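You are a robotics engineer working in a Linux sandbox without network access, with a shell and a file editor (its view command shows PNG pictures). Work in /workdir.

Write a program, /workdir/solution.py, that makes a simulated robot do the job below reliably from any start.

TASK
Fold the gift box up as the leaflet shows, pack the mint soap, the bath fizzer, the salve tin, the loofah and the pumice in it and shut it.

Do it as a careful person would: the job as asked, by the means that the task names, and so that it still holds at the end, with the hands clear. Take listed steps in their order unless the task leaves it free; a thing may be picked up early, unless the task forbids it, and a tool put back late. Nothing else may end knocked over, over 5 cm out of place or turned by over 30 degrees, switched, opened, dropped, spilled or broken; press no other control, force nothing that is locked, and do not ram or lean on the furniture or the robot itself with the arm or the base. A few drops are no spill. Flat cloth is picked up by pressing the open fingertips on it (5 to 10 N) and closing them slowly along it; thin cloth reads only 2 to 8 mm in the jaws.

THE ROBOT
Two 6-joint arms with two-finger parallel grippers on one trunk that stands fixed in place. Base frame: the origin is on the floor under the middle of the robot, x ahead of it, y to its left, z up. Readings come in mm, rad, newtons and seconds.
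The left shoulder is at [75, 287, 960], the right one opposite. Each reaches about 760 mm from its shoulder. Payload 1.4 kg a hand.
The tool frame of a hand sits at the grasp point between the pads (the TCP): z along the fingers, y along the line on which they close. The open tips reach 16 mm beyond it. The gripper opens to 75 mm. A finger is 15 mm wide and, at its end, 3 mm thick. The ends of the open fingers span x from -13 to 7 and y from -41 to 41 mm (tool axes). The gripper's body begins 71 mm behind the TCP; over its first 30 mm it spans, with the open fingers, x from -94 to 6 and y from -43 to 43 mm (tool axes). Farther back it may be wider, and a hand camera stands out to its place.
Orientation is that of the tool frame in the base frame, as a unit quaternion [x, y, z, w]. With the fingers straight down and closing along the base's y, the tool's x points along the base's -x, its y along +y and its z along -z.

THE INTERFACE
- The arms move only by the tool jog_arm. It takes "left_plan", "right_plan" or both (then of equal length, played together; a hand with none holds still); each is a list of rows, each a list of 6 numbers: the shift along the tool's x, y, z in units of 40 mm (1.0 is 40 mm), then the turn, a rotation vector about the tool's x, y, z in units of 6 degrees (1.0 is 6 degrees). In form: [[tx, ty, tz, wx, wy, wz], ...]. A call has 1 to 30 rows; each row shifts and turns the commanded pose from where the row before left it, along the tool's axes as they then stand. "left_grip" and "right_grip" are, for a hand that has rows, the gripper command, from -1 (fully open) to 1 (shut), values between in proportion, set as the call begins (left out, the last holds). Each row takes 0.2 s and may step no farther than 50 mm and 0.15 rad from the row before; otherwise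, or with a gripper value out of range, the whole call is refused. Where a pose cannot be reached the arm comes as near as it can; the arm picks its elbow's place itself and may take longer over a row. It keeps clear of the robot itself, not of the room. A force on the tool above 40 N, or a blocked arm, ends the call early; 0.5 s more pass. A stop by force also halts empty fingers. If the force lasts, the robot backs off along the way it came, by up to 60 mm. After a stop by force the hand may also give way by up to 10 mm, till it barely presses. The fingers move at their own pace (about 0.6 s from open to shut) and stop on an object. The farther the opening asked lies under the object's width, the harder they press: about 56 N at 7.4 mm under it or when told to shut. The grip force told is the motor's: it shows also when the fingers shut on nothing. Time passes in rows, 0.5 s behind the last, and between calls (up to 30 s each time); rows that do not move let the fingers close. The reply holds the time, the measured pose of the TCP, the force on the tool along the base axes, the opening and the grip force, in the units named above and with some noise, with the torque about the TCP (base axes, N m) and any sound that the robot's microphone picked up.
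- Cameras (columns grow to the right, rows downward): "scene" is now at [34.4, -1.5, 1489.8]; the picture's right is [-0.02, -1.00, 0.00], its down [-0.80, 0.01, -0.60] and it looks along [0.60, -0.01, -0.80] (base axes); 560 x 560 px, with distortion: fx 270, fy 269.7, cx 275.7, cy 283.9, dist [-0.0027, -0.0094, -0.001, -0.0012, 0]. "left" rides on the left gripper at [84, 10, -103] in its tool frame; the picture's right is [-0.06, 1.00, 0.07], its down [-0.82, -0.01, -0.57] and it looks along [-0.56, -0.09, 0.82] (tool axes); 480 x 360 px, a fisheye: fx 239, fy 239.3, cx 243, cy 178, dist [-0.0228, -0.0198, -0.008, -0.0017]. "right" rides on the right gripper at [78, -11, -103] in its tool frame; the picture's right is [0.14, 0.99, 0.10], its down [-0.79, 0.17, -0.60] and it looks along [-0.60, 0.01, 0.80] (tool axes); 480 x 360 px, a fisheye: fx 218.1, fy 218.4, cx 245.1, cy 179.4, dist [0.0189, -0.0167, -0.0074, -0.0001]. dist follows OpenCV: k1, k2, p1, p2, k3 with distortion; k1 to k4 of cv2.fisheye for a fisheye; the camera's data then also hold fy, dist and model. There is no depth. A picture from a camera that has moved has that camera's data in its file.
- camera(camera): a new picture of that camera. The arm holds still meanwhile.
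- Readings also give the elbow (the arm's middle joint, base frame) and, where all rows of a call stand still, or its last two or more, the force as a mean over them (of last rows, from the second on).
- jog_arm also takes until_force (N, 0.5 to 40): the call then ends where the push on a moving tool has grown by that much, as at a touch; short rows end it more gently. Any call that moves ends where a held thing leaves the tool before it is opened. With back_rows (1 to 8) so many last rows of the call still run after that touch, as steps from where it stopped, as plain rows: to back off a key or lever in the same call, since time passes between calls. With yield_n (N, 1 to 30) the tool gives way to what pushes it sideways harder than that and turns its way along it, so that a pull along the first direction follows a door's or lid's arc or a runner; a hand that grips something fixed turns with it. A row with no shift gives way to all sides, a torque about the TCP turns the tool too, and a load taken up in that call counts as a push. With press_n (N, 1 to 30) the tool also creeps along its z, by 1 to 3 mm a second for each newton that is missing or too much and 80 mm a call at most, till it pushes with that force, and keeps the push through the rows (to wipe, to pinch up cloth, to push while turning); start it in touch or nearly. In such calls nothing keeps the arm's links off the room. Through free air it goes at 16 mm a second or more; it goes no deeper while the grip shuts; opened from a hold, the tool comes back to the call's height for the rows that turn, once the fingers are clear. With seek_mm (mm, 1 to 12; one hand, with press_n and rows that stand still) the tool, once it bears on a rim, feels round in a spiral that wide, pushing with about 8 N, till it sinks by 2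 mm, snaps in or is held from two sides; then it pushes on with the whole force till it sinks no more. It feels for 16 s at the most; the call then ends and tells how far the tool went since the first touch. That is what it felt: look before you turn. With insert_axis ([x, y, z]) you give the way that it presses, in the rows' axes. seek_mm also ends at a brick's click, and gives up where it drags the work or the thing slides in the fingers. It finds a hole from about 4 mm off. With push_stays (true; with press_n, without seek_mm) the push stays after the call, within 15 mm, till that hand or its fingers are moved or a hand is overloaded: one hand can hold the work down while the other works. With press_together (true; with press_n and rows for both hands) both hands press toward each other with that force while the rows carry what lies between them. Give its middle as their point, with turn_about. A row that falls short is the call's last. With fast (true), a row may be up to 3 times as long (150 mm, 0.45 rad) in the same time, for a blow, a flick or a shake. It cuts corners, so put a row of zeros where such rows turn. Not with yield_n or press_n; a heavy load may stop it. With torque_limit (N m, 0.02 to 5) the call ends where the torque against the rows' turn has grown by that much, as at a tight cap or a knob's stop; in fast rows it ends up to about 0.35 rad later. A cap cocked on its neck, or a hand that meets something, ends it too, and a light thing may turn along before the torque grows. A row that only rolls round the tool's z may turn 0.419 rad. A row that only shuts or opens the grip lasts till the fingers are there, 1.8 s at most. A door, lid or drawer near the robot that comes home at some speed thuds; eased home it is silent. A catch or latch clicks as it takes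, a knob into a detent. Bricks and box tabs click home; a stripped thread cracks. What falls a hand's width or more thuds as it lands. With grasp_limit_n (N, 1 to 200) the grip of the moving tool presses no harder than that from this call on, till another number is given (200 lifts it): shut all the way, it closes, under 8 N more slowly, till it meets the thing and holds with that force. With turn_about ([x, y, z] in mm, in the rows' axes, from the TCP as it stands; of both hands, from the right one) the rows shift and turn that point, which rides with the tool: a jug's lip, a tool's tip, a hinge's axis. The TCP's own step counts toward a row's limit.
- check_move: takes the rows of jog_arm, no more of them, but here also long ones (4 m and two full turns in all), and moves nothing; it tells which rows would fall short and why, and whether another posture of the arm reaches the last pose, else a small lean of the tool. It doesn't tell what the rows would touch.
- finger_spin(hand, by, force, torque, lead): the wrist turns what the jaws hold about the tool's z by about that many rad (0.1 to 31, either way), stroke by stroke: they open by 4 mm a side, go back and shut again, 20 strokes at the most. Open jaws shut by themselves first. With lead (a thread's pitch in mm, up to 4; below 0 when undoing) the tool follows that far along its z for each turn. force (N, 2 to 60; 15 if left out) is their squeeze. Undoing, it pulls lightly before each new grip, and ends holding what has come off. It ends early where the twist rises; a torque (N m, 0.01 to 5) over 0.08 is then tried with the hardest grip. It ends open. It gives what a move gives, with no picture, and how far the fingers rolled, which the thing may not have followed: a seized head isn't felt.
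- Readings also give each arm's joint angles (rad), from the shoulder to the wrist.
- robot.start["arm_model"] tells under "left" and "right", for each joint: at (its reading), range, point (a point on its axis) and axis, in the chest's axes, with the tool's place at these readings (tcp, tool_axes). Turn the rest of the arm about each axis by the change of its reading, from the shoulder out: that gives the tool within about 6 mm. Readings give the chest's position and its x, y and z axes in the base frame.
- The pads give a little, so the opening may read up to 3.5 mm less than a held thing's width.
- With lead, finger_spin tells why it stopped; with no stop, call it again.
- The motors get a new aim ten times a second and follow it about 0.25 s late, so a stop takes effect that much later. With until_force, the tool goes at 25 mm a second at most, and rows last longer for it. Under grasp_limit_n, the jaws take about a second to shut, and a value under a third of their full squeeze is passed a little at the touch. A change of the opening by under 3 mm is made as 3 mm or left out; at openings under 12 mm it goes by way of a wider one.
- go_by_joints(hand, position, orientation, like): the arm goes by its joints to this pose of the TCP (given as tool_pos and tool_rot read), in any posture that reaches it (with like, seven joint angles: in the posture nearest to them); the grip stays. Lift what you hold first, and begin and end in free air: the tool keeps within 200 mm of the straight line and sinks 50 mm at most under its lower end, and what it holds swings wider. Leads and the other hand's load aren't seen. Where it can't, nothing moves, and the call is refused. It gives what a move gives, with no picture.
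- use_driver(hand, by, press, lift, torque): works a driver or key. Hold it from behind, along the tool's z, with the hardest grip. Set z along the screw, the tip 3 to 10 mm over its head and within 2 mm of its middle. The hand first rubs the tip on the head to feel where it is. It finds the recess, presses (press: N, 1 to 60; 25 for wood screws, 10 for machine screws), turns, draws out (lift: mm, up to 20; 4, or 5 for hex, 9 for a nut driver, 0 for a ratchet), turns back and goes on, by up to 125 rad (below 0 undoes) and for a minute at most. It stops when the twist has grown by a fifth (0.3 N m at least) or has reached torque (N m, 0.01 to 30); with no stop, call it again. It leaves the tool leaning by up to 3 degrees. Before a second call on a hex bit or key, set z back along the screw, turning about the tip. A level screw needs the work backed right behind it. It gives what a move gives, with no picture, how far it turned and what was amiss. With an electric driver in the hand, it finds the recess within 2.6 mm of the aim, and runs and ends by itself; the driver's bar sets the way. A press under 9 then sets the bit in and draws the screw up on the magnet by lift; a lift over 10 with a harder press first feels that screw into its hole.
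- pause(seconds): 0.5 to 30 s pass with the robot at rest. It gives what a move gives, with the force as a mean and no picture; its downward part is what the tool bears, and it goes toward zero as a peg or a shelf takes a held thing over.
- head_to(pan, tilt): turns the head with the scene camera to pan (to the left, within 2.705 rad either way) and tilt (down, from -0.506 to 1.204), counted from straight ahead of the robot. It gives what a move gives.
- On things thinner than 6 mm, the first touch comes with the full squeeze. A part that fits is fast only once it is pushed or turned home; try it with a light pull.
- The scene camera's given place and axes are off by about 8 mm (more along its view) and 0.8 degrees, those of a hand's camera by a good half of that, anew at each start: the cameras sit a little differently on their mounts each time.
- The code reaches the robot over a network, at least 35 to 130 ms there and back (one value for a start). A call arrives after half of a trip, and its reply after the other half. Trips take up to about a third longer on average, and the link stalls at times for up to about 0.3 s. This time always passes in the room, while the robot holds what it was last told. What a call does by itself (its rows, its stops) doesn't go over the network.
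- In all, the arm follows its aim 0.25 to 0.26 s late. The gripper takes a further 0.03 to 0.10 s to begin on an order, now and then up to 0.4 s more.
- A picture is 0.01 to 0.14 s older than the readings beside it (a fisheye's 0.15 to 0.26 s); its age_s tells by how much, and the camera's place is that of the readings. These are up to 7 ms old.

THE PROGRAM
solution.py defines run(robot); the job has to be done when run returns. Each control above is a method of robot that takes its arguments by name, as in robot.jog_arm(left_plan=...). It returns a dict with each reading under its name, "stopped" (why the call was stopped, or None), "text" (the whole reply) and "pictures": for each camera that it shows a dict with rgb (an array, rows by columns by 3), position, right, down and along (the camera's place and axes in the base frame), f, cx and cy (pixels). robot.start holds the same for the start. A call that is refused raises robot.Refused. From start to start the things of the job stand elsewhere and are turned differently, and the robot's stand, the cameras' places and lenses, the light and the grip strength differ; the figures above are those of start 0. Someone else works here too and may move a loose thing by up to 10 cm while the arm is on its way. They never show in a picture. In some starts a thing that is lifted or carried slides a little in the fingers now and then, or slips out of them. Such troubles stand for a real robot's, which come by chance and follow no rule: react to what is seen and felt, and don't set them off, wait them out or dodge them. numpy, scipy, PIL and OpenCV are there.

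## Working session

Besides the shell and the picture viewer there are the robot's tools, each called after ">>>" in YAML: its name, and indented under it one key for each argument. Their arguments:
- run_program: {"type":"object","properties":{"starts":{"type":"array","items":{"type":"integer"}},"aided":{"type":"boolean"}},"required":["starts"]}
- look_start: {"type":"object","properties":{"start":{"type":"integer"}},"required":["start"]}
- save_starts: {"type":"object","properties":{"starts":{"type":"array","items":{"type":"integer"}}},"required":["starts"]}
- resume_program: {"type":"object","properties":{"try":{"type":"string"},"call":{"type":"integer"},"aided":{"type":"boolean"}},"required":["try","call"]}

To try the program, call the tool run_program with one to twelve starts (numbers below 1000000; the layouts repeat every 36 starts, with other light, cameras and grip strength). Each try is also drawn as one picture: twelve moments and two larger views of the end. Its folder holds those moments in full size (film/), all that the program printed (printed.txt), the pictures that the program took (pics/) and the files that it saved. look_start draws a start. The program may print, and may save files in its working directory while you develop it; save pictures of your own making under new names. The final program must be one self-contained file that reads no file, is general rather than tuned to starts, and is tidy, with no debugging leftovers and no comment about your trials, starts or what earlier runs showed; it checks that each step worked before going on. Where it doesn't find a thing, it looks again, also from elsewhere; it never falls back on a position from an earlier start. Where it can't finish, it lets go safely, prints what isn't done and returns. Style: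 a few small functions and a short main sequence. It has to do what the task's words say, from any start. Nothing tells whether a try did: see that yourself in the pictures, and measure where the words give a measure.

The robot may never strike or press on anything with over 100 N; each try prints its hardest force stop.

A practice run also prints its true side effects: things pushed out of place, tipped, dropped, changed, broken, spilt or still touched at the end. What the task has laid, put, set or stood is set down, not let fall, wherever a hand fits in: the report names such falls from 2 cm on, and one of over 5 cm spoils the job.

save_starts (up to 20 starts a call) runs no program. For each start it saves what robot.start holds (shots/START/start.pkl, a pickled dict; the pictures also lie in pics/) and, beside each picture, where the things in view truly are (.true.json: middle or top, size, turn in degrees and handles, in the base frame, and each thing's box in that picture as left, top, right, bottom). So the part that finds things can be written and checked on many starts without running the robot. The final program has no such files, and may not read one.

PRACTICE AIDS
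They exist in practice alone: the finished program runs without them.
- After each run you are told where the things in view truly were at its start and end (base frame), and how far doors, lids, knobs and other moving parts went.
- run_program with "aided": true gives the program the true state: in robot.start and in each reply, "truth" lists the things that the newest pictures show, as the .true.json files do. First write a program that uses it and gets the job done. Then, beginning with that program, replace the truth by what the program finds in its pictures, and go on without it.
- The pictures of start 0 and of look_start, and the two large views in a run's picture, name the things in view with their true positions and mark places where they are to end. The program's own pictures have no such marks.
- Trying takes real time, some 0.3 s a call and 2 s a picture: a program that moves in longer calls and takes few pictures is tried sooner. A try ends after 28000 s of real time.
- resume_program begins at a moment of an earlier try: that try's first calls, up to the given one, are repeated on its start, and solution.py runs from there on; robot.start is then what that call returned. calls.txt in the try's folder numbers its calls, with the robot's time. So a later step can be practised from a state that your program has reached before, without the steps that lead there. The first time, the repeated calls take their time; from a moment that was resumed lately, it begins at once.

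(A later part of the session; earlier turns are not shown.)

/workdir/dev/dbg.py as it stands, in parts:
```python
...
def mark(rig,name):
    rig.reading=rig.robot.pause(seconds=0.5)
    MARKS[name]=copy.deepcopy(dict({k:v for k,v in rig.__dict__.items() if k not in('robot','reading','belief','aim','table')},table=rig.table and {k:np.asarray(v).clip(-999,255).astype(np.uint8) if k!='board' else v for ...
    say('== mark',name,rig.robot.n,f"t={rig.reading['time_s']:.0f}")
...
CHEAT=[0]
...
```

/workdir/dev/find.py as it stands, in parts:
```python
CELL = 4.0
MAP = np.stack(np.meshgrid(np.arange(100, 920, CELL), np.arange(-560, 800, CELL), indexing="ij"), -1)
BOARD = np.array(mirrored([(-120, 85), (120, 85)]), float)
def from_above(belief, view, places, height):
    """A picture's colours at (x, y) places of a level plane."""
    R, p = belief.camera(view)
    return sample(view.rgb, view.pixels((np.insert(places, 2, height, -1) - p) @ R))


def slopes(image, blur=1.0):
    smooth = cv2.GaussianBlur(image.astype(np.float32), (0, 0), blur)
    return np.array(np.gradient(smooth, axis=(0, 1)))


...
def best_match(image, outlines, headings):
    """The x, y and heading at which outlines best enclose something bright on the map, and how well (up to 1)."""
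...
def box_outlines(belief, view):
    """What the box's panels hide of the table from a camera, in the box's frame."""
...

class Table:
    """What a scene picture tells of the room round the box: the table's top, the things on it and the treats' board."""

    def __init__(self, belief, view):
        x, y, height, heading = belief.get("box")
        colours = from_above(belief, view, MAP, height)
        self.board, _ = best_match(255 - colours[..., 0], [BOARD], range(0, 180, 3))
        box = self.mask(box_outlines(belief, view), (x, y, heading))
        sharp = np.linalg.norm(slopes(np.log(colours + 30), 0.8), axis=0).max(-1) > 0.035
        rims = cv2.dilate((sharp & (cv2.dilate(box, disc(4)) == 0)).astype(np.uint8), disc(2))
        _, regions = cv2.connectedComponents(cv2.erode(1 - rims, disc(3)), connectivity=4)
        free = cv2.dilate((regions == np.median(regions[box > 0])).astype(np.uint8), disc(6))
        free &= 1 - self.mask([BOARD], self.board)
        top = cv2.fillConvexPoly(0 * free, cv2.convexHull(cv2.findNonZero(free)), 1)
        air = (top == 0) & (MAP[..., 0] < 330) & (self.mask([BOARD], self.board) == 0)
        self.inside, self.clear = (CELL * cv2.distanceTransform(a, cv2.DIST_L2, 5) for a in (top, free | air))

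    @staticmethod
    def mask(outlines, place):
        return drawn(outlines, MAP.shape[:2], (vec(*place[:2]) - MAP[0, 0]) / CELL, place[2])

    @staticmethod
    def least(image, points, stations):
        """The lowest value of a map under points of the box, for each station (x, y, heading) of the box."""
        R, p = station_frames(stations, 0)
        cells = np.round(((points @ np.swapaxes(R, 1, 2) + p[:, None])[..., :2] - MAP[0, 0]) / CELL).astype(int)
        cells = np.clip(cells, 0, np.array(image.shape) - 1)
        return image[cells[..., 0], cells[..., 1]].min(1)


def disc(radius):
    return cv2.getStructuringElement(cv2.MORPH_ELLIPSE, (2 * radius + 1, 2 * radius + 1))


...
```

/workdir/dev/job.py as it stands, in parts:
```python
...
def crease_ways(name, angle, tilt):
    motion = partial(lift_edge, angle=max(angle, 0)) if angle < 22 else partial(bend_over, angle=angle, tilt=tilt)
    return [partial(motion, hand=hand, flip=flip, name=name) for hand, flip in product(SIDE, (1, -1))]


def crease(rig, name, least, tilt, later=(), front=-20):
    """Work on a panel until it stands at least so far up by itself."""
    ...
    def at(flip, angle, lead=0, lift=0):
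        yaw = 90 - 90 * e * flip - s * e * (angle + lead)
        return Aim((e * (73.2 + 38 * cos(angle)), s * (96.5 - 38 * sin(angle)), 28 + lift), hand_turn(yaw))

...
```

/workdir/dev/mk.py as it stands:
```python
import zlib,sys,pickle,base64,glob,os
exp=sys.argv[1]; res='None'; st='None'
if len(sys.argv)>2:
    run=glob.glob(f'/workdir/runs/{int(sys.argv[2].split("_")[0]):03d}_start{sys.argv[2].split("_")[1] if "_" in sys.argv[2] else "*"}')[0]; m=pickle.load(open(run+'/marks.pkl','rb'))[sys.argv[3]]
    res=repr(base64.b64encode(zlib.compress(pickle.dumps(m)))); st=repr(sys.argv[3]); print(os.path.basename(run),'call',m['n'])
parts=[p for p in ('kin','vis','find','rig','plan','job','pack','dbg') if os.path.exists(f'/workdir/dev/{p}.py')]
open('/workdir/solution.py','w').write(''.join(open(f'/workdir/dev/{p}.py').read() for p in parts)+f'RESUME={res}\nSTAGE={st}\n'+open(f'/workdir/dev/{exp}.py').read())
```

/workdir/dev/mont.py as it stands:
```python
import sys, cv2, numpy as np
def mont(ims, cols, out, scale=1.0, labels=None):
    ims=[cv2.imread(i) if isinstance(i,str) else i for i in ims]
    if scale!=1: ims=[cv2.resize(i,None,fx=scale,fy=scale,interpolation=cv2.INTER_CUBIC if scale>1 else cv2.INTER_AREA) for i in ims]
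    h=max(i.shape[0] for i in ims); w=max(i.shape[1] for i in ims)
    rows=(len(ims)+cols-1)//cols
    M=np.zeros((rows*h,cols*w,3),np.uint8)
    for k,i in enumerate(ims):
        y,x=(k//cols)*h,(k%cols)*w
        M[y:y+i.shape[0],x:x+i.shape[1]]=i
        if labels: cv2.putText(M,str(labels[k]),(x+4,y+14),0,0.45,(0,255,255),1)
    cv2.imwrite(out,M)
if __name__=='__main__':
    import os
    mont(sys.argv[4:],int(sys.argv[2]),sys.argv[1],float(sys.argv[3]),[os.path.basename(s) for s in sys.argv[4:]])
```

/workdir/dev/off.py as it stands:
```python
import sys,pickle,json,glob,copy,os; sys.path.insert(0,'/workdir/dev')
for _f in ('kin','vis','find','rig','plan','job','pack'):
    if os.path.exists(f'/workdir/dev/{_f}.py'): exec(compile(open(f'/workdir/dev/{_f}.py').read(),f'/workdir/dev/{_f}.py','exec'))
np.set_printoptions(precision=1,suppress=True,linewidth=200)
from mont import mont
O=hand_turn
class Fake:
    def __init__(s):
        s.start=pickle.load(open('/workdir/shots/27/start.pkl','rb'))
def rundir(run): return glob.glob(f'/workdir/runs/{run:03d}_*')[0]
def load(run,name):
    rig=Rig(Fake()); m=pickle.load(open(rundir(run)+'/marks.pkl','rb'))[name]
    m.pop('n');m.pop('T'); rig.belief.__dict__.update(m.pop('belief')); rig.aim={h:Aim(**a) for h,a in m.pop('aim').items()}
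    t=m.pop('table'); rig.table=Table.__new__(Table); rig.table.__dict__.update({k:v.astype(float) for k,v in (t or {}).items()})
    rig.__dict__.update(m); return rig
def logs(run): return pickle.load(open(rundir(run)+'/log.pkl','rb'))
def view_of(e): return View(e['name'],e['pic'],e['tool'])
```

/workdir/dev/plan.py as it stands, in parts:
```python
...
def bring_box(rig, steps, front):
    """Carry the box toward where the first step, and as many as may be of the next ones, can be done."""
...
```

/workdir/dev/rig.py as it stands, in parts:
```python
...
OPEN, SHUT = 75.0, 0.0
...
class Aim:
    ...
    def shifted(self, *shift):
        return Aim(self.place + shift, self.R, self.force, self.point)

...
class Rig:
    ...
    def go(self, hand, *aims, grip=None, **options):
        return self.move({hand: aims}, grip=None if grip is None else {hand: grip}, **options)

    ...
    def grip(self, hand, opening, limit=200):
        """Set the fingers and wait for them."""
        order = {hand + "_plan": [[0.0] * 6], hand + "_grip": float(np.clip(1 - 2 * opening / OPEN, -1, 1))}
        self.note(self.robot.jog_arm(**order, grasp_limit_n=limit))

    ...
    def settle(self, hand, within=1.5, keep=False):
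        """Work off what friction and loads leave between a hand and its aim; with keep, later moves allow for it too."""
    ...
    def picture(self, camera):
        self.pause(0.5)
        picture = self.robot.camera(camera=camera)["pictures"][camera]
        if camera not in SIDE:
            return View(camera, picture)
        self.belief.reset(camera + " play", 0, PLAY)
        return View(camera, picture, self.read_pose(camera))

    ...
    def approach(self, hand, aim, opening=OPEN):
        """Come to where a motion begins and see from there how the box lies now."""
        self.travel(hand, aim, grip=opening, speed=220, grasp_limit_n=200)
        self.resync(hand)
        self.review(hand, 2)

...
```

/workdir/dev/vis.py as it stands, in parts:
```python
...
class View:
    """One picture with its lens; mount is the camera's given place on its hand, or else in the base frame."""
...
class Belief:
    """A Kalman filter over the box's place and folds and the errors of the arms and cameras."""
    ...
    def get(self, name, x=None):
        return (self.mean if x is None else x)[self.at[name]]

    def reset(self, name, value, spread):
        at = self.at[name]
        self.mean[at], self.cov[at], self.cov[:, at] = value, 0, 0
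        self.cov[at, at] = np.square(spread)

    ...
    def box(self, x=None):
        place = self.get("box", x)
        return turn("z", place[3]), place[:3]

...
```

View /tmp/a.png

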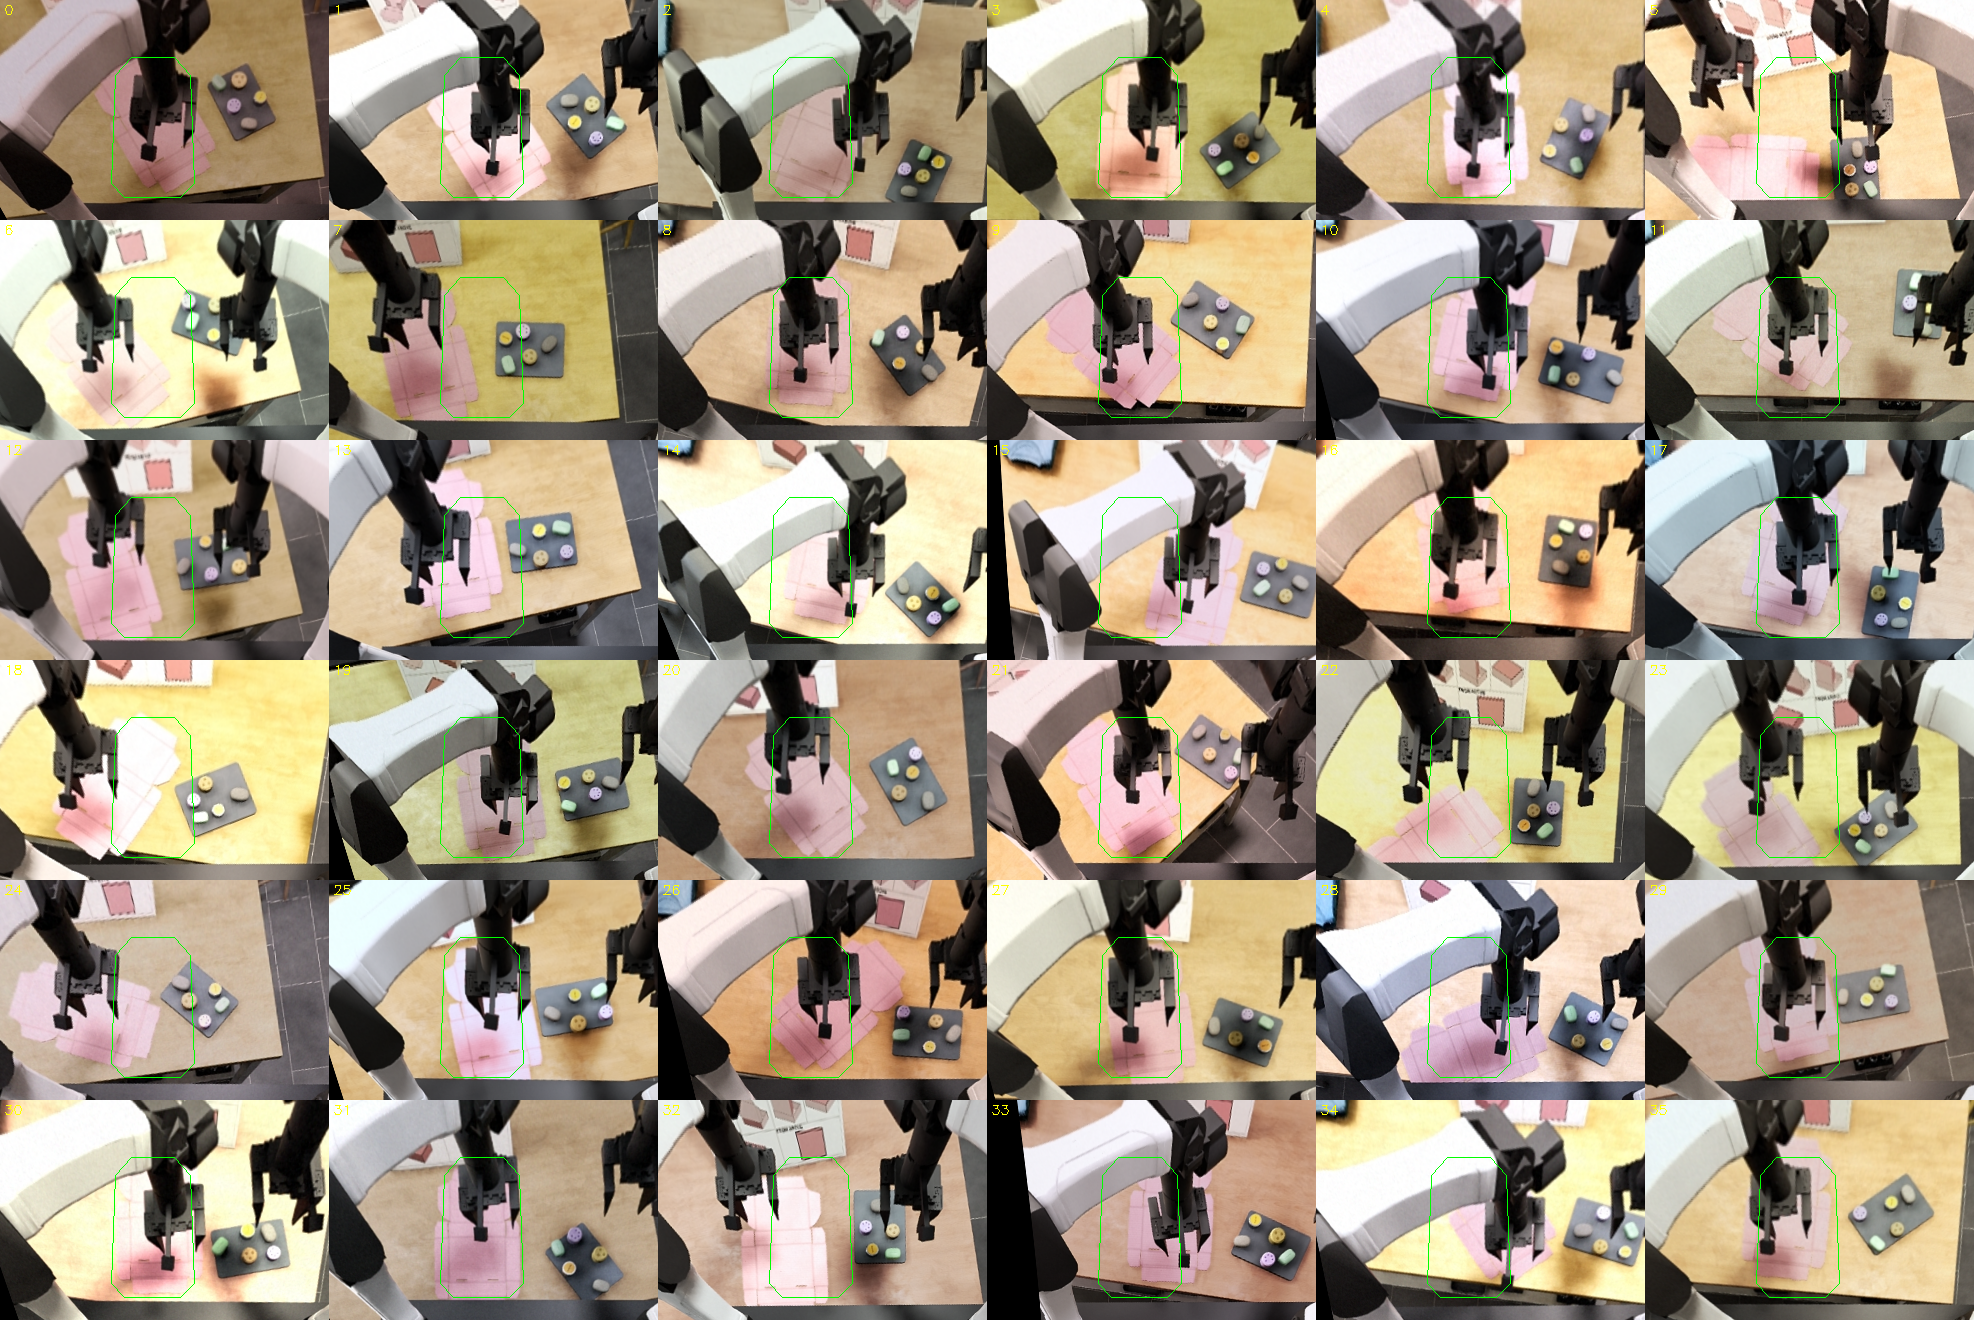

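```bash
cd /workdir; python3 - <<'E'
s=open('dev/find.py').read()
a=s.index("        sharp = np.linalg"); b=s.index("        top = cv2.fillConvex")
s=s[:a]+'''        warmth = cv2.GaussianBlur(np.log((colours[..., 0] + 30) / (colours[..., 2] + 30)), (0, 0), 1)
        around = (cv2.dilate(box, disc(12)) > cv2.dilate(box, disc(3))) & (colours[..., 0] > 0.6 * np.median(colours[box > 0, 0]))
        usual = np.median(warmth[around])
        wood = (warmth > usual - 0.05 - 0.35 * abs(usual)) & (colours[..., 0] > 0.45 * np.median(colours[around, 0]))
        wood = cv2.morphologyEx(wood.astype(np.uint8) | cv2.dilate(box, disc(3)), cv2.MORPH_OPEN, disc(5))
        _, regions = cv2.connectedComponents(wood)
        free = (regions == np.median(regions[box > 0])).astype(np.uint8) & (1 - self.mask([BOARD], self.board))
'''+s[b:]
s=s.replace("cv2.convexHull(cv2.findNonZero(free)), 1)","cv2.convexHull(cv2.findNonZero(free & (1 - cv2.dilate(box, disc(4))))), 1)")
open('dev/find.py','w').write(s)
E
cat > /tmp/t.py <<'E'
exec(open('/workdir/dev/off.py').read())
ims=[]
for s in range(36):
    st=pickle.load(open(f'/workdir/shots/{s}/start.pkl','rb')); v=View('scene',st['pictures']['scene'])
    tr=json.load(open(glob.glob(f'/workdir/shots/{s}/pics/*scene*.true.json')[0])); tr=tr if isinstance(tr,list) else tr.get('things',tr)
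    b=[t for t in tr if t['name']=='gift box'][0]; bd=[t for t in tr if 'board' in t['name']]
    B=Belief(); B.reset('box',(*b['centre'],b['yaw']+90),1)
    T=Table(B,v); col=from_above(B,v,MAP,B.get('box')[2])[...,::-1].astype(np.uint8).copy()
    for m,c in ((T.clear>0,(0,0,255)),(T.inside>0,(0,255,0))):
        cv2.drawContours(col,cv2.findContours(m.astype(np.uint8),cv2.RETR_LIST,cv2.CHAIN_APPROX_NONE)[0],-1,c,1)
    ims.append(np.ascontiguousarray(col[::-1,::-1][:,20:-30]))
mont(ims,6,'/tmp/a.png',1,list(range(36)))
E
python3 /tmp/t.py
```

```text
(no output)
```

View /tmp/a.png

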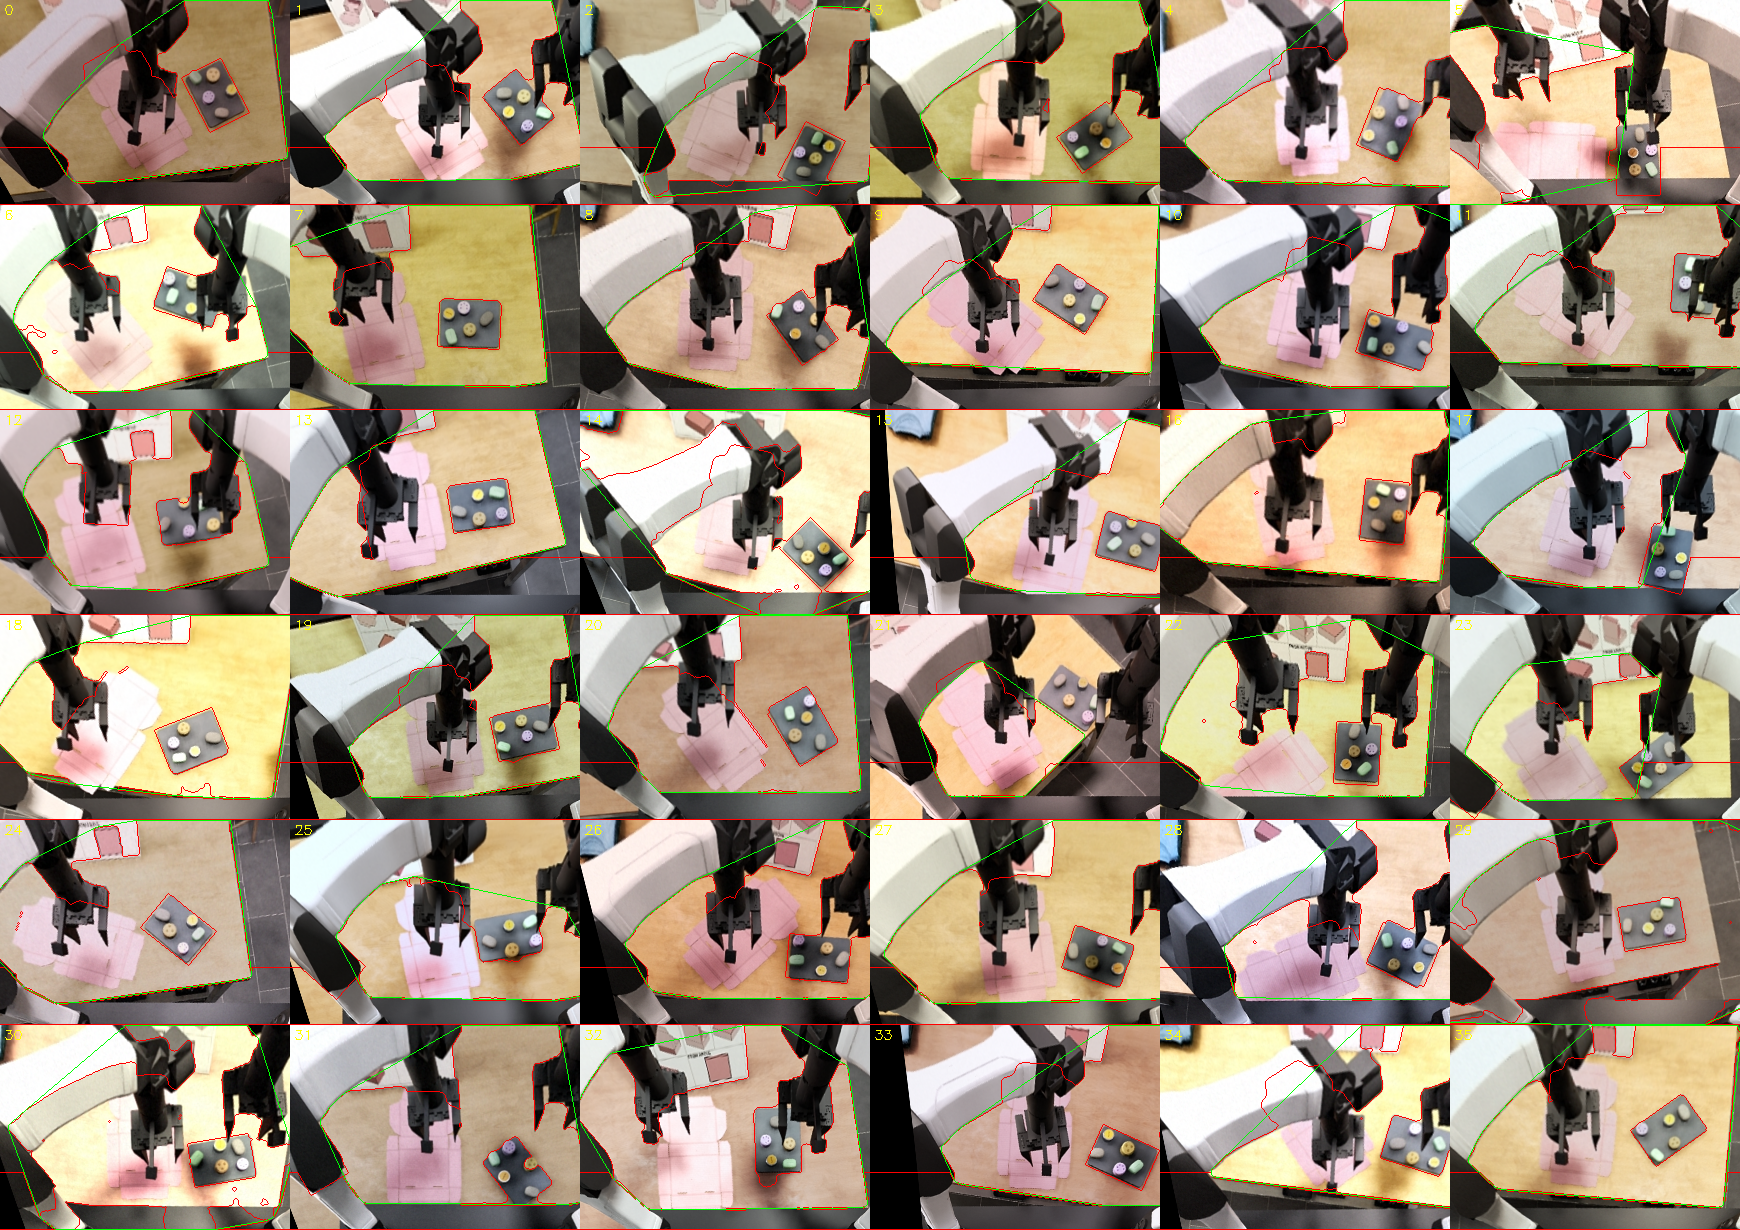

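```bash
cd /workdir; python3 - <<'E'
s=open('dev/find.py').read()
a=s.index("class Table"); b=s.index("    @staticmethod\n    def mask")
s=s[:a]+'''def bare_wood(colours, box):
    """Masks of the table's top and of the things on it; the wood is known by its colour round the box."""
    near, red = cv2.dilate(box, disc(4)), colours[..., 0]
    around = (cv2.dilate(box, disc(12)) > near) & (red > 0.6 * np.median(red[box > 0]))
    warmth = cv2.GaussianBlur(np.log((red + 30) / (colours[..., 2] + 30)), (0, 0), 1)
    usual, bright = np.median(warmth[around]), np.median(red[around])
    sharp = np.linalg.norm(slopes(np.log(colours + 30), 0.8), axis=0).max(-1) > 0.05
    other = (warmth < usual - 0.05 - 0.35 * abs(usual)) | (red < 0.45 * bright) | sharp
    other = cv2.morphologyEx(other.astype(np.uint8) & (1 - near), cv2.MORPH_CLOSE, disc(4))
    _, regions, stats, _ = cv2.connectedComponentsWithStats(other)
    things = other & (stats[regions, cv2.CC_STAT_AREA] > 400)
    wood = cv2.morphologyEx((1 - things) & (red > 0.7 * bright) & (1 - near), cv2.MORPH_OPEN, disc(4))
    _, regions = cv2.connectedComponents(wood | near)
    hull = cv2.convexHull(cv2.findNonZero(wood & (regions == np.median(regions[box > 0]))))
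    return cv2.fillConvexPoly(0 * wood, hull, 1), things


class Table:
    """What a scene picture tells of the room round the box: the table's top, the things on it and the treats' board."""

    def __init__(self, belief, view):
        x, y, height, heading = belief.get("box")
        colours = from_above(belief, view, MAP, height)
        self.board, _ = best_match(255 - colours[..., 0], [BOARD], range(0, 180, 3))
        top, things = bare_wood(colours, self.mask(box_outlines(belief, view), (x, y, heading)))
        things &= (cv2.erode(top, disc(4)) > 0) | (MAP[..., 0] > 450)
        things |= self.mask([BOARD], self.board)
        self.inside, self.clear = (CELL * cv2.distanceTransform(a, cv2.DIST_L2, 5) for a in (top, 1 - things))

'''+s[b:]
open('dev/find.py','w').write(s)
E
python3 /tmp/t.py; python3 -c "
import cv2; a=cv2.imread('/tmp/a.png'); cv2.imwrite('/tmp/a.png',cv2.resize(a,None,fx=.8,fy=.8,interpolation=cv2.INTER_AREA))"; python3 dev/mk.py e1
```

```text
(no output)
```

>>> run_program:
  starts: [27]
  aided: true

```text
start 27: the program ran to its end; ended at 355 s after 225 calls; force stops 0; side effects: none; picture: runs/078_start27/film.png
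truly, at the start (base frame, mm): gift box middle [368.0, 120.0, 733.0], turned -84.0 degrees; mint soap middle [384.0, -274.0, 752.0], turned 57.0 degrees; gift box inside top [370.0, 121.0, 735.0], turned -84.0 degrees; bath fizzer middle [412.0, -210.0, 752.0], turned -143.0 degrees; salve tin middle [305.0, -267.0, 752.0], turned -82.0 degrees; loofah middle [333.0, -169.0, 753.0]; pumice middle [378.0, -97.0, 753.0], turned 0.0 degrees; gift box front wall middle [267.0, 110.0, 733.0], turned to -0.0 degrees (shut 90.0, open 0.0); gift box wall top middle [240.0, 107.0, 733.0], turned to -0.0 degrees (shut 90.0, open 0.0); gift box inner wall middle [212.0, 104.0, 733.0], turned to -0.0 degrees (shut 90.0, open 0.0); treats board middle [362.0, -198.0, 736.0], turned 159.0 degrees; gift box right front ear middle [279.0, -11.0, 733.0], turned to -0.0 degrees (shut 90.0, open 0.0); gift box right side middle [381.0, 0.0, 733.0], turned to 0.0 degrees (shut 90.0, open 0.0); gift box left front ear middle [253.0, 230.0, 733.0], turned to -0.0 degrees (shut 90.0, open 0.0); gift box left side middle [355.0, 241.0, 733.0], turned to 0.0 degrees (shut 90.0, open 0.0); gift box back wall middle [469.0, 131.0, 733.0], turned to -0.0 degrees (shut 90.0, open 0.0)
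truly, at the end (base frame, mm): gift box middle [320.0, 144.0, 733.0], turned -103.0 degrees; mint soap middle [384.0, -274.0, 752.0], turned 57.0 degrees; gift box inside top [322.0, 144.0, 735.0], turned -103.0 degrees; bath fizzer middle [412.0, -210.0, 752.0], turned -143.0 degrees; salve tin middle [305.0, -267.0, 752.0], turned -82.0 degrees; loofah middle [333.0, -169.0, 753.0]; pumice middle [378.0, -97.0, 753.0], turned 0.0 degrees; gift box left side middle [342.0, 243.0, 757.0], turned to 78.0 degrees (shut 90.0, open 0.0); gift box left back ear middle [440.0, 221.0, 757.0], turned to -0.2 degrees (shut 90.0, open 0.0); gift box left front ear middle [242.0, 266.0, 757.0], turned to -0.6 degrees (shut 90.0, open 0.0); gift box back wall middle [419.0, 122.0, 733.0], turned to -0.0 degrees (shut 90.0, open 0.0); gift box front wall middle [221.0, 166.0, 733.0], turned to 0.4 degrees (shut 90.0, open 0.0); gift box wall top middle [194.0, 172.0, 734.0], turned to 0.0 degrees (shut 90.0, open 0.0); gift box inner wall middle [167.0, 178.0, 734.0], turned to -0.1 degrees (shut 90.0, open 0.0); gift box left lid wing middle [540.0, 209.0, 733.0], turned to 0.0 degrees (shut 90.0, open 0.0); gift box lid middle [513.0, 101.0, 733.0], turned to 0.0 degrees (shut 90.0, open 0.0)
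truly, parts that move: gift box front wall turns from 90 (shut) to 0 (open) degrees: -0 at the start, -0 to 0.7 on the way, 0.4 at the end; gift box wall top turns from 90 (shut) to 0 (open) degrees: -0 at the start, -0 to 0.1 on the way, 0 at the end; gift box inner wall turns from 90 (shut) to 0 (open) degrees: -0 at the start, -0.1 to -0 on the way, -0.1 at the end; gift box right front ear turns from 90 (shut) to 0 (open) degrees: -0 at the start, -0 to -0 on the way, -0 at the end; gift box right side turns from 90 (shut) to 0 (open) degrees: 0 at the start, 0 to 1.4 on the way, 1 at the end; gift box left front ear turns from 90 (shut) to 0 (open) degrees: -0 at the start, -0.6 to -0 on the way, -0.6 at the end; gift box left side turns from 90 (shut) to 0 (open) degrees: 0 at the start, 0 to 130.3 on the way, 78 at the end; gift box back wall turns from 90 (shut) to 0 (open) degrees: -0 at the start, -0.3 to 0.1 on the way, -0 at the end
```

```bash
cd /workdir; dev/L | tail -n +8
```

```text
== mark survey 25 t=40
25 DO lift_edge 0 left 1 left side @ [365 124 7]
 -> ls=17
38 DO lift_edge 17 left 1 left side @ [365 125 7]
 -> ls=28
52 DO bend_over 28 40 left 1 left side @ [365 126 7]
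 held ls=128
 -> ls=75
68 carry left left [364. 119.6 6.7] -> [336. 191. -10.]
81 DO bend_over 75 68 left 1 left side @ [340 188 -10]
 held ls=130
 -> ls=77
97 DO bend_over 77 68 left 1 left side @ [338 184 -10]
 held ls=128
 -> ls=77
113 DO bend_over 77 68 left 1 left side @ [335 182 -10]
 held ls=129
 -> ls=77
129 DO bend_over 77 68 left 1 left side @ [333 177 -10]
 held ls=129 rs=1
 -> ls=78
145 DO bend_over 78 68 left 1 left side @ [330 172 -10]
 held ls=129
 -> ls=78
161 DO bend_over 78 68 left 1 left side @ [328 167 -10]
 held ls=130
 -> ls=78
177 DO bend_over 78 68 left 1 left side @ [326 162 -10]
 held ls=129
 -> ls=78
193 DO bend_over 78 68 left 1 left side @ [324 157 -10]
 held ls=128
 -> ls=78
209 DO bend_over 78 68 left 1 left side @ [324 153 -11]
 held ls=130
 -> ls=78
Traceback (most recent call last):
 File "solution.py", line 1231, in run
 try: main(rig)
 ~~~~^^^^^
 File "solution.py", line 1278, in main
 for s in SIDE: crease(rig,s+' side',87,65,[crease_ways('right side',30,65)])
 ~~~~~~^^^^^^^^^^^^^^^^^^^^^^^^^^^^^^^^^^^^^^^^^^^^^^^^^^^^^^^
 File "solution.py", line 987, in crease
 raise Unfinished(f"the {name} does not stay up")
<run_path>.Unfinished: the left side does not stay up
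```

```bash
cd /workdir; grep -n "def " dev/old/ex.py; sed -n '/^def flatten/,/^def [a-eg-z]/p' dev/old/ex.py; python3 - <<'E'
import re
t=open('/workdir/runs/078_start27/calls.txt').read().split('\n')
for l in t[81:97]: print(l[:160])
E
ls runs/078_start27/film
```

```text
2:def sync(rig,cam='scene'):
5:def crease(rig,hand,name,hinge,out,width,flip=1,press=24,lean=53,first=18):
8:    def at(tilt,opening=OPEN,force=0,lift=0,share=0):
33:def drag(rig,hand,x,y,heading,press=12):
41:def leant(rig,hand,aims): return aims
42:def hold(rig,hand,u,v,press=16,R=None):
45:def ease(rig,hand):
47:def away(rig,hand):
49:def ear(rig,hand,s,e,now=0,top=165):
52:    def P(a,lift=0):
58:def wall(s,u,a,lift=0,F=(0,0,0),r=11,ahead=8):
60:def vise(rig,hand,u,a=80):
63:def pitched(aim,u,deg,lift=0):
65:def on(panel,aim,**folds): return aim.within(*panel_frames({k.replace('_',' '):v for k,v in folds.items()})[panel])
66:def wing(rig,hand,b,l1,ln):
69:    def H(b,ln,lift=0,back=0,F=0):
79:def stroke(rig,hand,hinge,out,width,th,flip=1,press=24,lean=50,secs=10):
83:    def at(tilt,opening=OPEN,force=0,lift=0,share=0):
106:def inverse(R,p): return R.T,-R.T@p
107:def carry(rig,x,y,h,u=10):
114:    def __init__(s,place,yaw,length,width): s.place,s.yaw,s.length,s.width=vec(*place),yaw,length,width
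115:    def room(s,points):
118:def finger_points(aim,opening):
122:def clearance(points,others,top):
125:def plan_transfer(rig,t,others,packed,spot):
141:def pack(rig):
148:        def spot(yaw):
82 109.9 s jog_arm
83 110.7 s go_by_joints
84 111.7 s pause
85 111.8 s camera
86 112.5 s jog_arm
87 113.3 s jog_arm
88 114.2 s jog_arm
89 115.5 s jog_arm
90 116.4 s jog_arm
91 119.2 s jog_arm
92 129.7 s pause
93 132.5 s jog_arm
94 133.4 s jog_arm
95 134.6 s jog_arm
96 135.6 s pause
97 135.7 s camera
00_0s.png
01_12s.png
02_41s.png
03_56s.png
04_73s.png
05_101s.png
06_119s.png
07_157s.png
08_195s.png
09_241s.png
10_299s.png
11_355s.png
```

```bash
cd /workdir; sed -n 79,105p dev/old/ex.py; grep -l flatten dev/old/*.py; sed -n '/^def flatten/,/^def [a-eg-z]/p' dev/old/e9.py | head -40; dev/F 6 7 8 9 10 11
```

```text
def stroke(rig,hand,hinge,out,width,th,flip=1,press=24,lean=50,secs=10):
    out=vec(*out,0); axis=np.cross(out,(0,0,1)); sin=lambda a:np.sin(np.radians(a))
    R0=np.array([np.cross(flip*out,(0,0,-1)),flip*out,(0,0,-1)]).T
    D=70-width*sin(90-th) if th<25 else 2 if th<55 else min(width+5,66-width*sin(90-th)); foot=vec(*hinge,CARD)-out*(D+3)
    def at(tilt,opening=OPEN,force=0,lift=0,share=0):
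        p=vec(0,-flip*(opening/2+3),16); d=vec(0,flip*share,0); R=turn(axis,tilt)@R0
        return Aim(foot+(0,0,lift)+R@d,R,(0,0,-force),p+d)
    sh0=12 if th<6 else 0; say('stroke',th,'D',round(D))
    VERB[0]=0; rig.go(hand,at(-2.3,lift=70),grip=OPEN); sync(rig,hand)
    rig.go(hand,at(-2.3,lift=6+width*sin(th))); rig.settle(hand,1.5)
    if 25<=th<55:
        rig.go(hand,at(-8,56,lift=7),grip=56); VERB[0]=1
        rig.go(hand,at(-15,30,lift=8),at(-15,3,lift=2),at(-15,3,3,lift=2),grip=0,grasp_limit_n=40); rig.grip(hand,0,40)
        rig.go(hand,at(0,3,5),at(lean,3,6)); [wait(rig,min(secs,30),hand) for _ in range(max(1,secs//30))]; VERB[0]=0
        rig.go(hand,at(0,3,3),at(0,3)); rig.grip(hand,30); VERB[0]=1
        rig.go(hand,at(0,3,lift=70)); return
    rig.go(hand,at(-2.3),at(-2.3,force=press,share=sh0),speed=60)
    if th<25:
        rig.go(hand,at(-2.3,70,press,share=sh0),grip=50,grasp_limit_n=17); VERB[0]=1
        rig.go(hand,at(30,56,press)); tilt=30; wait(rig,1,hand)
    else:
        tilt=35; o=lambda t,a:D*sin(a)/sin(a-t)+3; VERB[0]=1
        rig.go(hand,at(20,62,press),at(tilt,o(tilt,140),press,share=5),grip=o(tilt,140),grasp_limit_n=12)
        tilt=15; w=D-.72*width+3
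        rig.go(hand,at(tilt,w,press,share=w),grip=w); wait(rig,secs,hand)
    VERB[0]=0
    rig.go(hand,at(min(tilt+15,35),OPEN,8),grip=OPEN,speed=80); VERB[0]=1; rig.go(hand,at(0,OPEN,3),at(0),at(0,lift=70))
dev/old/e9.py
def flatten(rig,hand,s,forces=(8,15,25),secs=10):
    def P(a,F=0,r=38,lift=0):
        c,n=np.cos(np.radians(a)),np.sin(np.radians(a)); push=vec(0,-s*n,c)
        return Aim(vec(0,s*(96.5+r*c),1.5+r*n+lift)-4*push,O(0,8,-s*np.interp(a,(60,170),(30,10))),F*push)
    rig.go(hand,P(50,lift=70),P(50),grip=0); rig.go(hand,P(80,1),P(105,2),P(130,4),P(150,6),speed=80)
    for F in (15,20,24,24,27,27):
        rig.go(hand,P(155,F)); u,v,w=rig.where(hand); a=np.degrees(np.arctan2(w-1.5,s*v-96.5)+4/np.hypot(w-1.5,s*v-96.5)); say('   est',a)
        if a>150: break
    rig.go(hand,P(152,10))
    wait(rig,secs,hand)
    rig.go(hand,P(150,4),P(125,2),P(100,1),P(75),P(50),P(50,lift=70),speed=60)
def nudge(rig,hand,s):
['00_738s', '01_738s', '02_738s', '03_750s', '04_750s', '05_750s', '06_750s', '07_750s', '08_750s', '09_753s', '10_753s', '11_753s']
```

View /tmp/a.png

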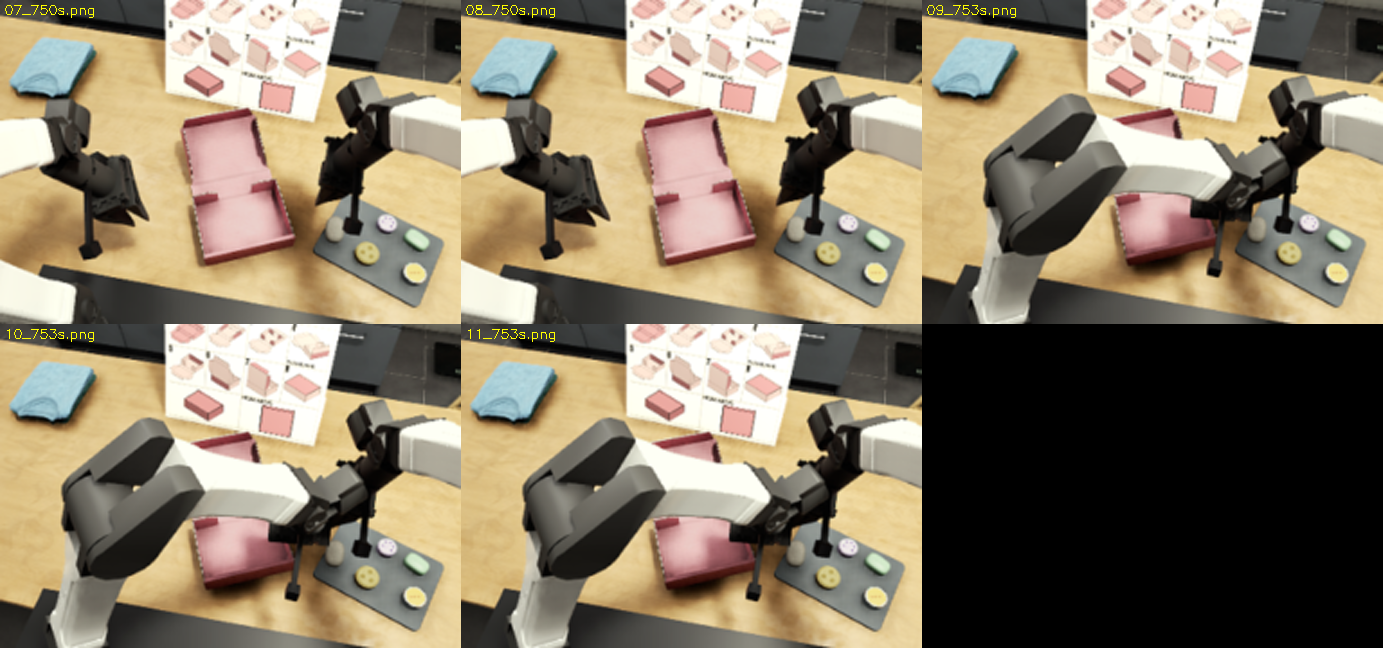

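```bash
cd /workdir; cat > dev/e2.py <<'E'
def main(rig):
    VERB[0]=0; DES[0]=80; CHEAT[0]=1; LAST['off']=rig.off
    crease(rig,'left side',55,40)
    bring_box(rig,[crease_ways('left side',75,68)],-20); mark(rig,'half')
    VERB[0]=1
    hand='left'; at=partial(astride,'left side',1,5)
    rig.approach(hand, at(-2.3, lift=70))
    rig.go(hand, at(-2.3, lift=60).shifted(0,-15,0)); rig.settle(hand)
    rig.go(hand, at(0, 56, lift=7).shifted(0,-15,0), grip=56)
    rig.go(hand, at(0, 30, lift=8), at(0, 3, lift=2), at(0, 3, 3, 2), grip=SHUT, grasp_limit_n=40)
    rig.grip(hand, SHUT, 40)
    for t in (0,20,40,50,60,68):
        rig.go(hand, at(t, 3, 6))
    rig.picture('left'); rig.picture('scene')
E
python3 dev/mk.py e2 78_27 survey
```

```text
078_start27 call 25
```

>>> resume_program:
  try: "078_start27"
  call: 25
  aided: true

```text
start 27: the program ran to its end; ended at 130 s after 76 calls; force stops 0; side effects: gb is still touched; gb left side is still touched; picture: runs/079_start27/film.png
truly, at the start (base frame, mm): gift box middle [368.0, 120.0, 733.0], turned -84.0 degrees; mint soap middle [384.0, -274.0, 752.0], turned 57.0 degrees; gift box inside top [370.0, 121.0, 735.0], turned -84.0 degrees; bath fizzer middle [412.0, -210.0, 752.0], turned -143.0 degrees; salve tin middle [305.0, -267.0, 752.0], turned -82.0 degrees; loofah middle [333.0, -169.0, 753.0]; pumice middle [378.0, -97.0, 753.0], turned 0.0 degrees; gift box front wall middle [267.0, 110.0, 733.0], turned to -0.0 degrees (shut 90.0, open 0.0); gift box wall top middle [240.0, 107.0, 733.0], turned to -0.0 degrees (shut 90.0, open 0.0); gift box inner wall middle [212.0, 104.0, 733.0], turned to -0.0 degrees (shut 90.0, open 0.0); treats board middle [362.0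, -198.0, 736.0], turned 159.0 degrees; gift box right front ear middle [279.0, -11.0, 733.0], turned to -0.0 degrees (shut 90.0, open 0.0); gift box right side middle [381.0, 0.0, 733.0], turned to 0.0 degrees (shut 90.0, open 0.0); gift box left front ear middle [253.0, 230.0, 733.0], turned to -0.0 degrees (shut 90.0, open 0.0); gift box left side middle [355.0, 241.0, 733.0], turned to 0.0 degrees (shut 90.0, open 0.0); gift box back wall middle [469.0, 131.0, 733.0], turned to -0.0 degrees (shut 90.0, open 0.0)
truly, at the end (base frame, mm): gift box middle [339.0, 166.0, 733.0], turned -100.0 degrees; mint soap middle [384.0, -274.0, 752.0], turned 57.0 degrees; gift box inside top [341.0, 166.0, 735.0], turned -100.0 degrees; bath fizzer middle [412.0, -210.0, 752.0], turned -143.0 degrees; salve tin middle [305.0, -267.0, 752.0], turned -82.0 degrees; loofah middle [333.0, -169.0, 753.0]; pumice middle [378.0, -97.0, 753.0], turned 0.0 degrees; gift box left side middle [352.0, 245.0, 751.0], turned to 132.5 degrees (shut 90.0, open 0.0); gift box left back ear middle [452.0, 228.0, 751.0], turned to 0.0 degrees (shut 90.0, open 0.0); gift box left front ear middle [251.0, 262.0, 751.0], turned to -0.3 degrees (shut 90.0, open 0.0); gift box back wall middle [439.0, 149.0, 733.0], turned to 0.0 degrees (shut 90.0, open 0.0); gift box front wall middle [239.0, 183.0, 733.0], turned to 0.3 degrees (shut 90.0, open 0.0); gift box wall top middle [212.0, 187.0, 734.0], turned to 0.0 degrees (shut 90.0, open 0.0); gift box inner wall middle [185.0, 192.0, 734.0], turned to -0.0 degrees (shut 90.0, open 0.0); gift box left lid wing middle [555.0, 242.0, 733.0], turned to 0.0 degrees (shut 90.0, open 0.0); gift box right side middle [319.0, 46.0, 734.0], turned to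 0.9 degrees (shut 90.0, open 0.0)
truly, parts that move: gift box front wall turns from 90 (shut) to 0 (open) degrees: -0 at the start, -0 to 0.5 on the way, 0.3 at the end; gift box wall top turns from 90 (shut) to 0 (open) degrees: -0 at the start, -0 to -0 on the way, 0 at the end; gift box inner wall turns from 90 (shut) to 0 (open) degrees: -0 at the start, -0 to -0 on the way, -0 at the end; gift box right front ear turns from 90 (shut) to 0 (open) degrees: -0 at the start, -0 to -0 on the way, -0 at the end; gift box right side turns from 90 (shut) to 0 (open) degrees: 0 at the start, 0 to 1.2 on the way, 0.9 at the end; gift box left front ear turns from 90 (shut) to 0 (open) degrees: -0 at the start, -0.3 to 0.1 on the way, -0.3 at the end; gift box left side turns from 90 (shut) to 0 (open) degrees: 0 at the start, 0 to 132.5 on the way, 132.5 at the end; gift box back wall turns from 90 (shut) to 0 (open) degrees: -0 at the start, -0.4 to 0.1 on the way, 0 at the end
```

```bash
cd /workdir; dev/L | tail -n +7; dev/P - -2 -1
```

```text
 -> ls=76
68 carry left left [362. 126.6 5.7] -> [336. 191. -10.]
== mark half 82 t=111
83 l [0 91 73] [1 92 75] F [0 -1 1] w75 L [0 -2] | [3 -4 0] -0.7 
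87 l [0 76 63] [0 79 65] F [0 2 0] w75 L [0 -2] | 
88 l [0 76 63] [1 76 63] F [-3 1 0] w75 L [0 -2] | 
89 l [0 76 10] [1 76 13] F [-2 1 2] w56 L [0 0] | 
90 l [0 91 5] [0 91 4] F [-2 0 4] w8 L [0 0] | [3 -5 0] -0.7 ls=85
92 l [0 91 3] [0 91 4] F [-1 1 6] w2 L [0 0] | [4 -5 0] -0.7 ls=90
93 l [0 91 3] [-1 83 4] F [0 3 9] w3 L [0 16] | [2 -13 0] -0.7 ls=103
94 l [0 91 3] [5 66 4] F [1 2 15] w7 L [-1 30] | [9 -32 0] 0.3 ls=111 rs=1.2
95 l [0 91 3] [5 67 6] F [1 0 16] w12 L [-2 41] | ls=116
96 l [0 91 3] [3 68 9] F [1 -3 18] w17 L [-3 52] | [8 -33 0] 0.3 ls=120
97 l [0 91 3] [0 77 10] F [-2 -1 15] w16 L [-2 64] | [3 -22 0] -0.7 ls=132
```

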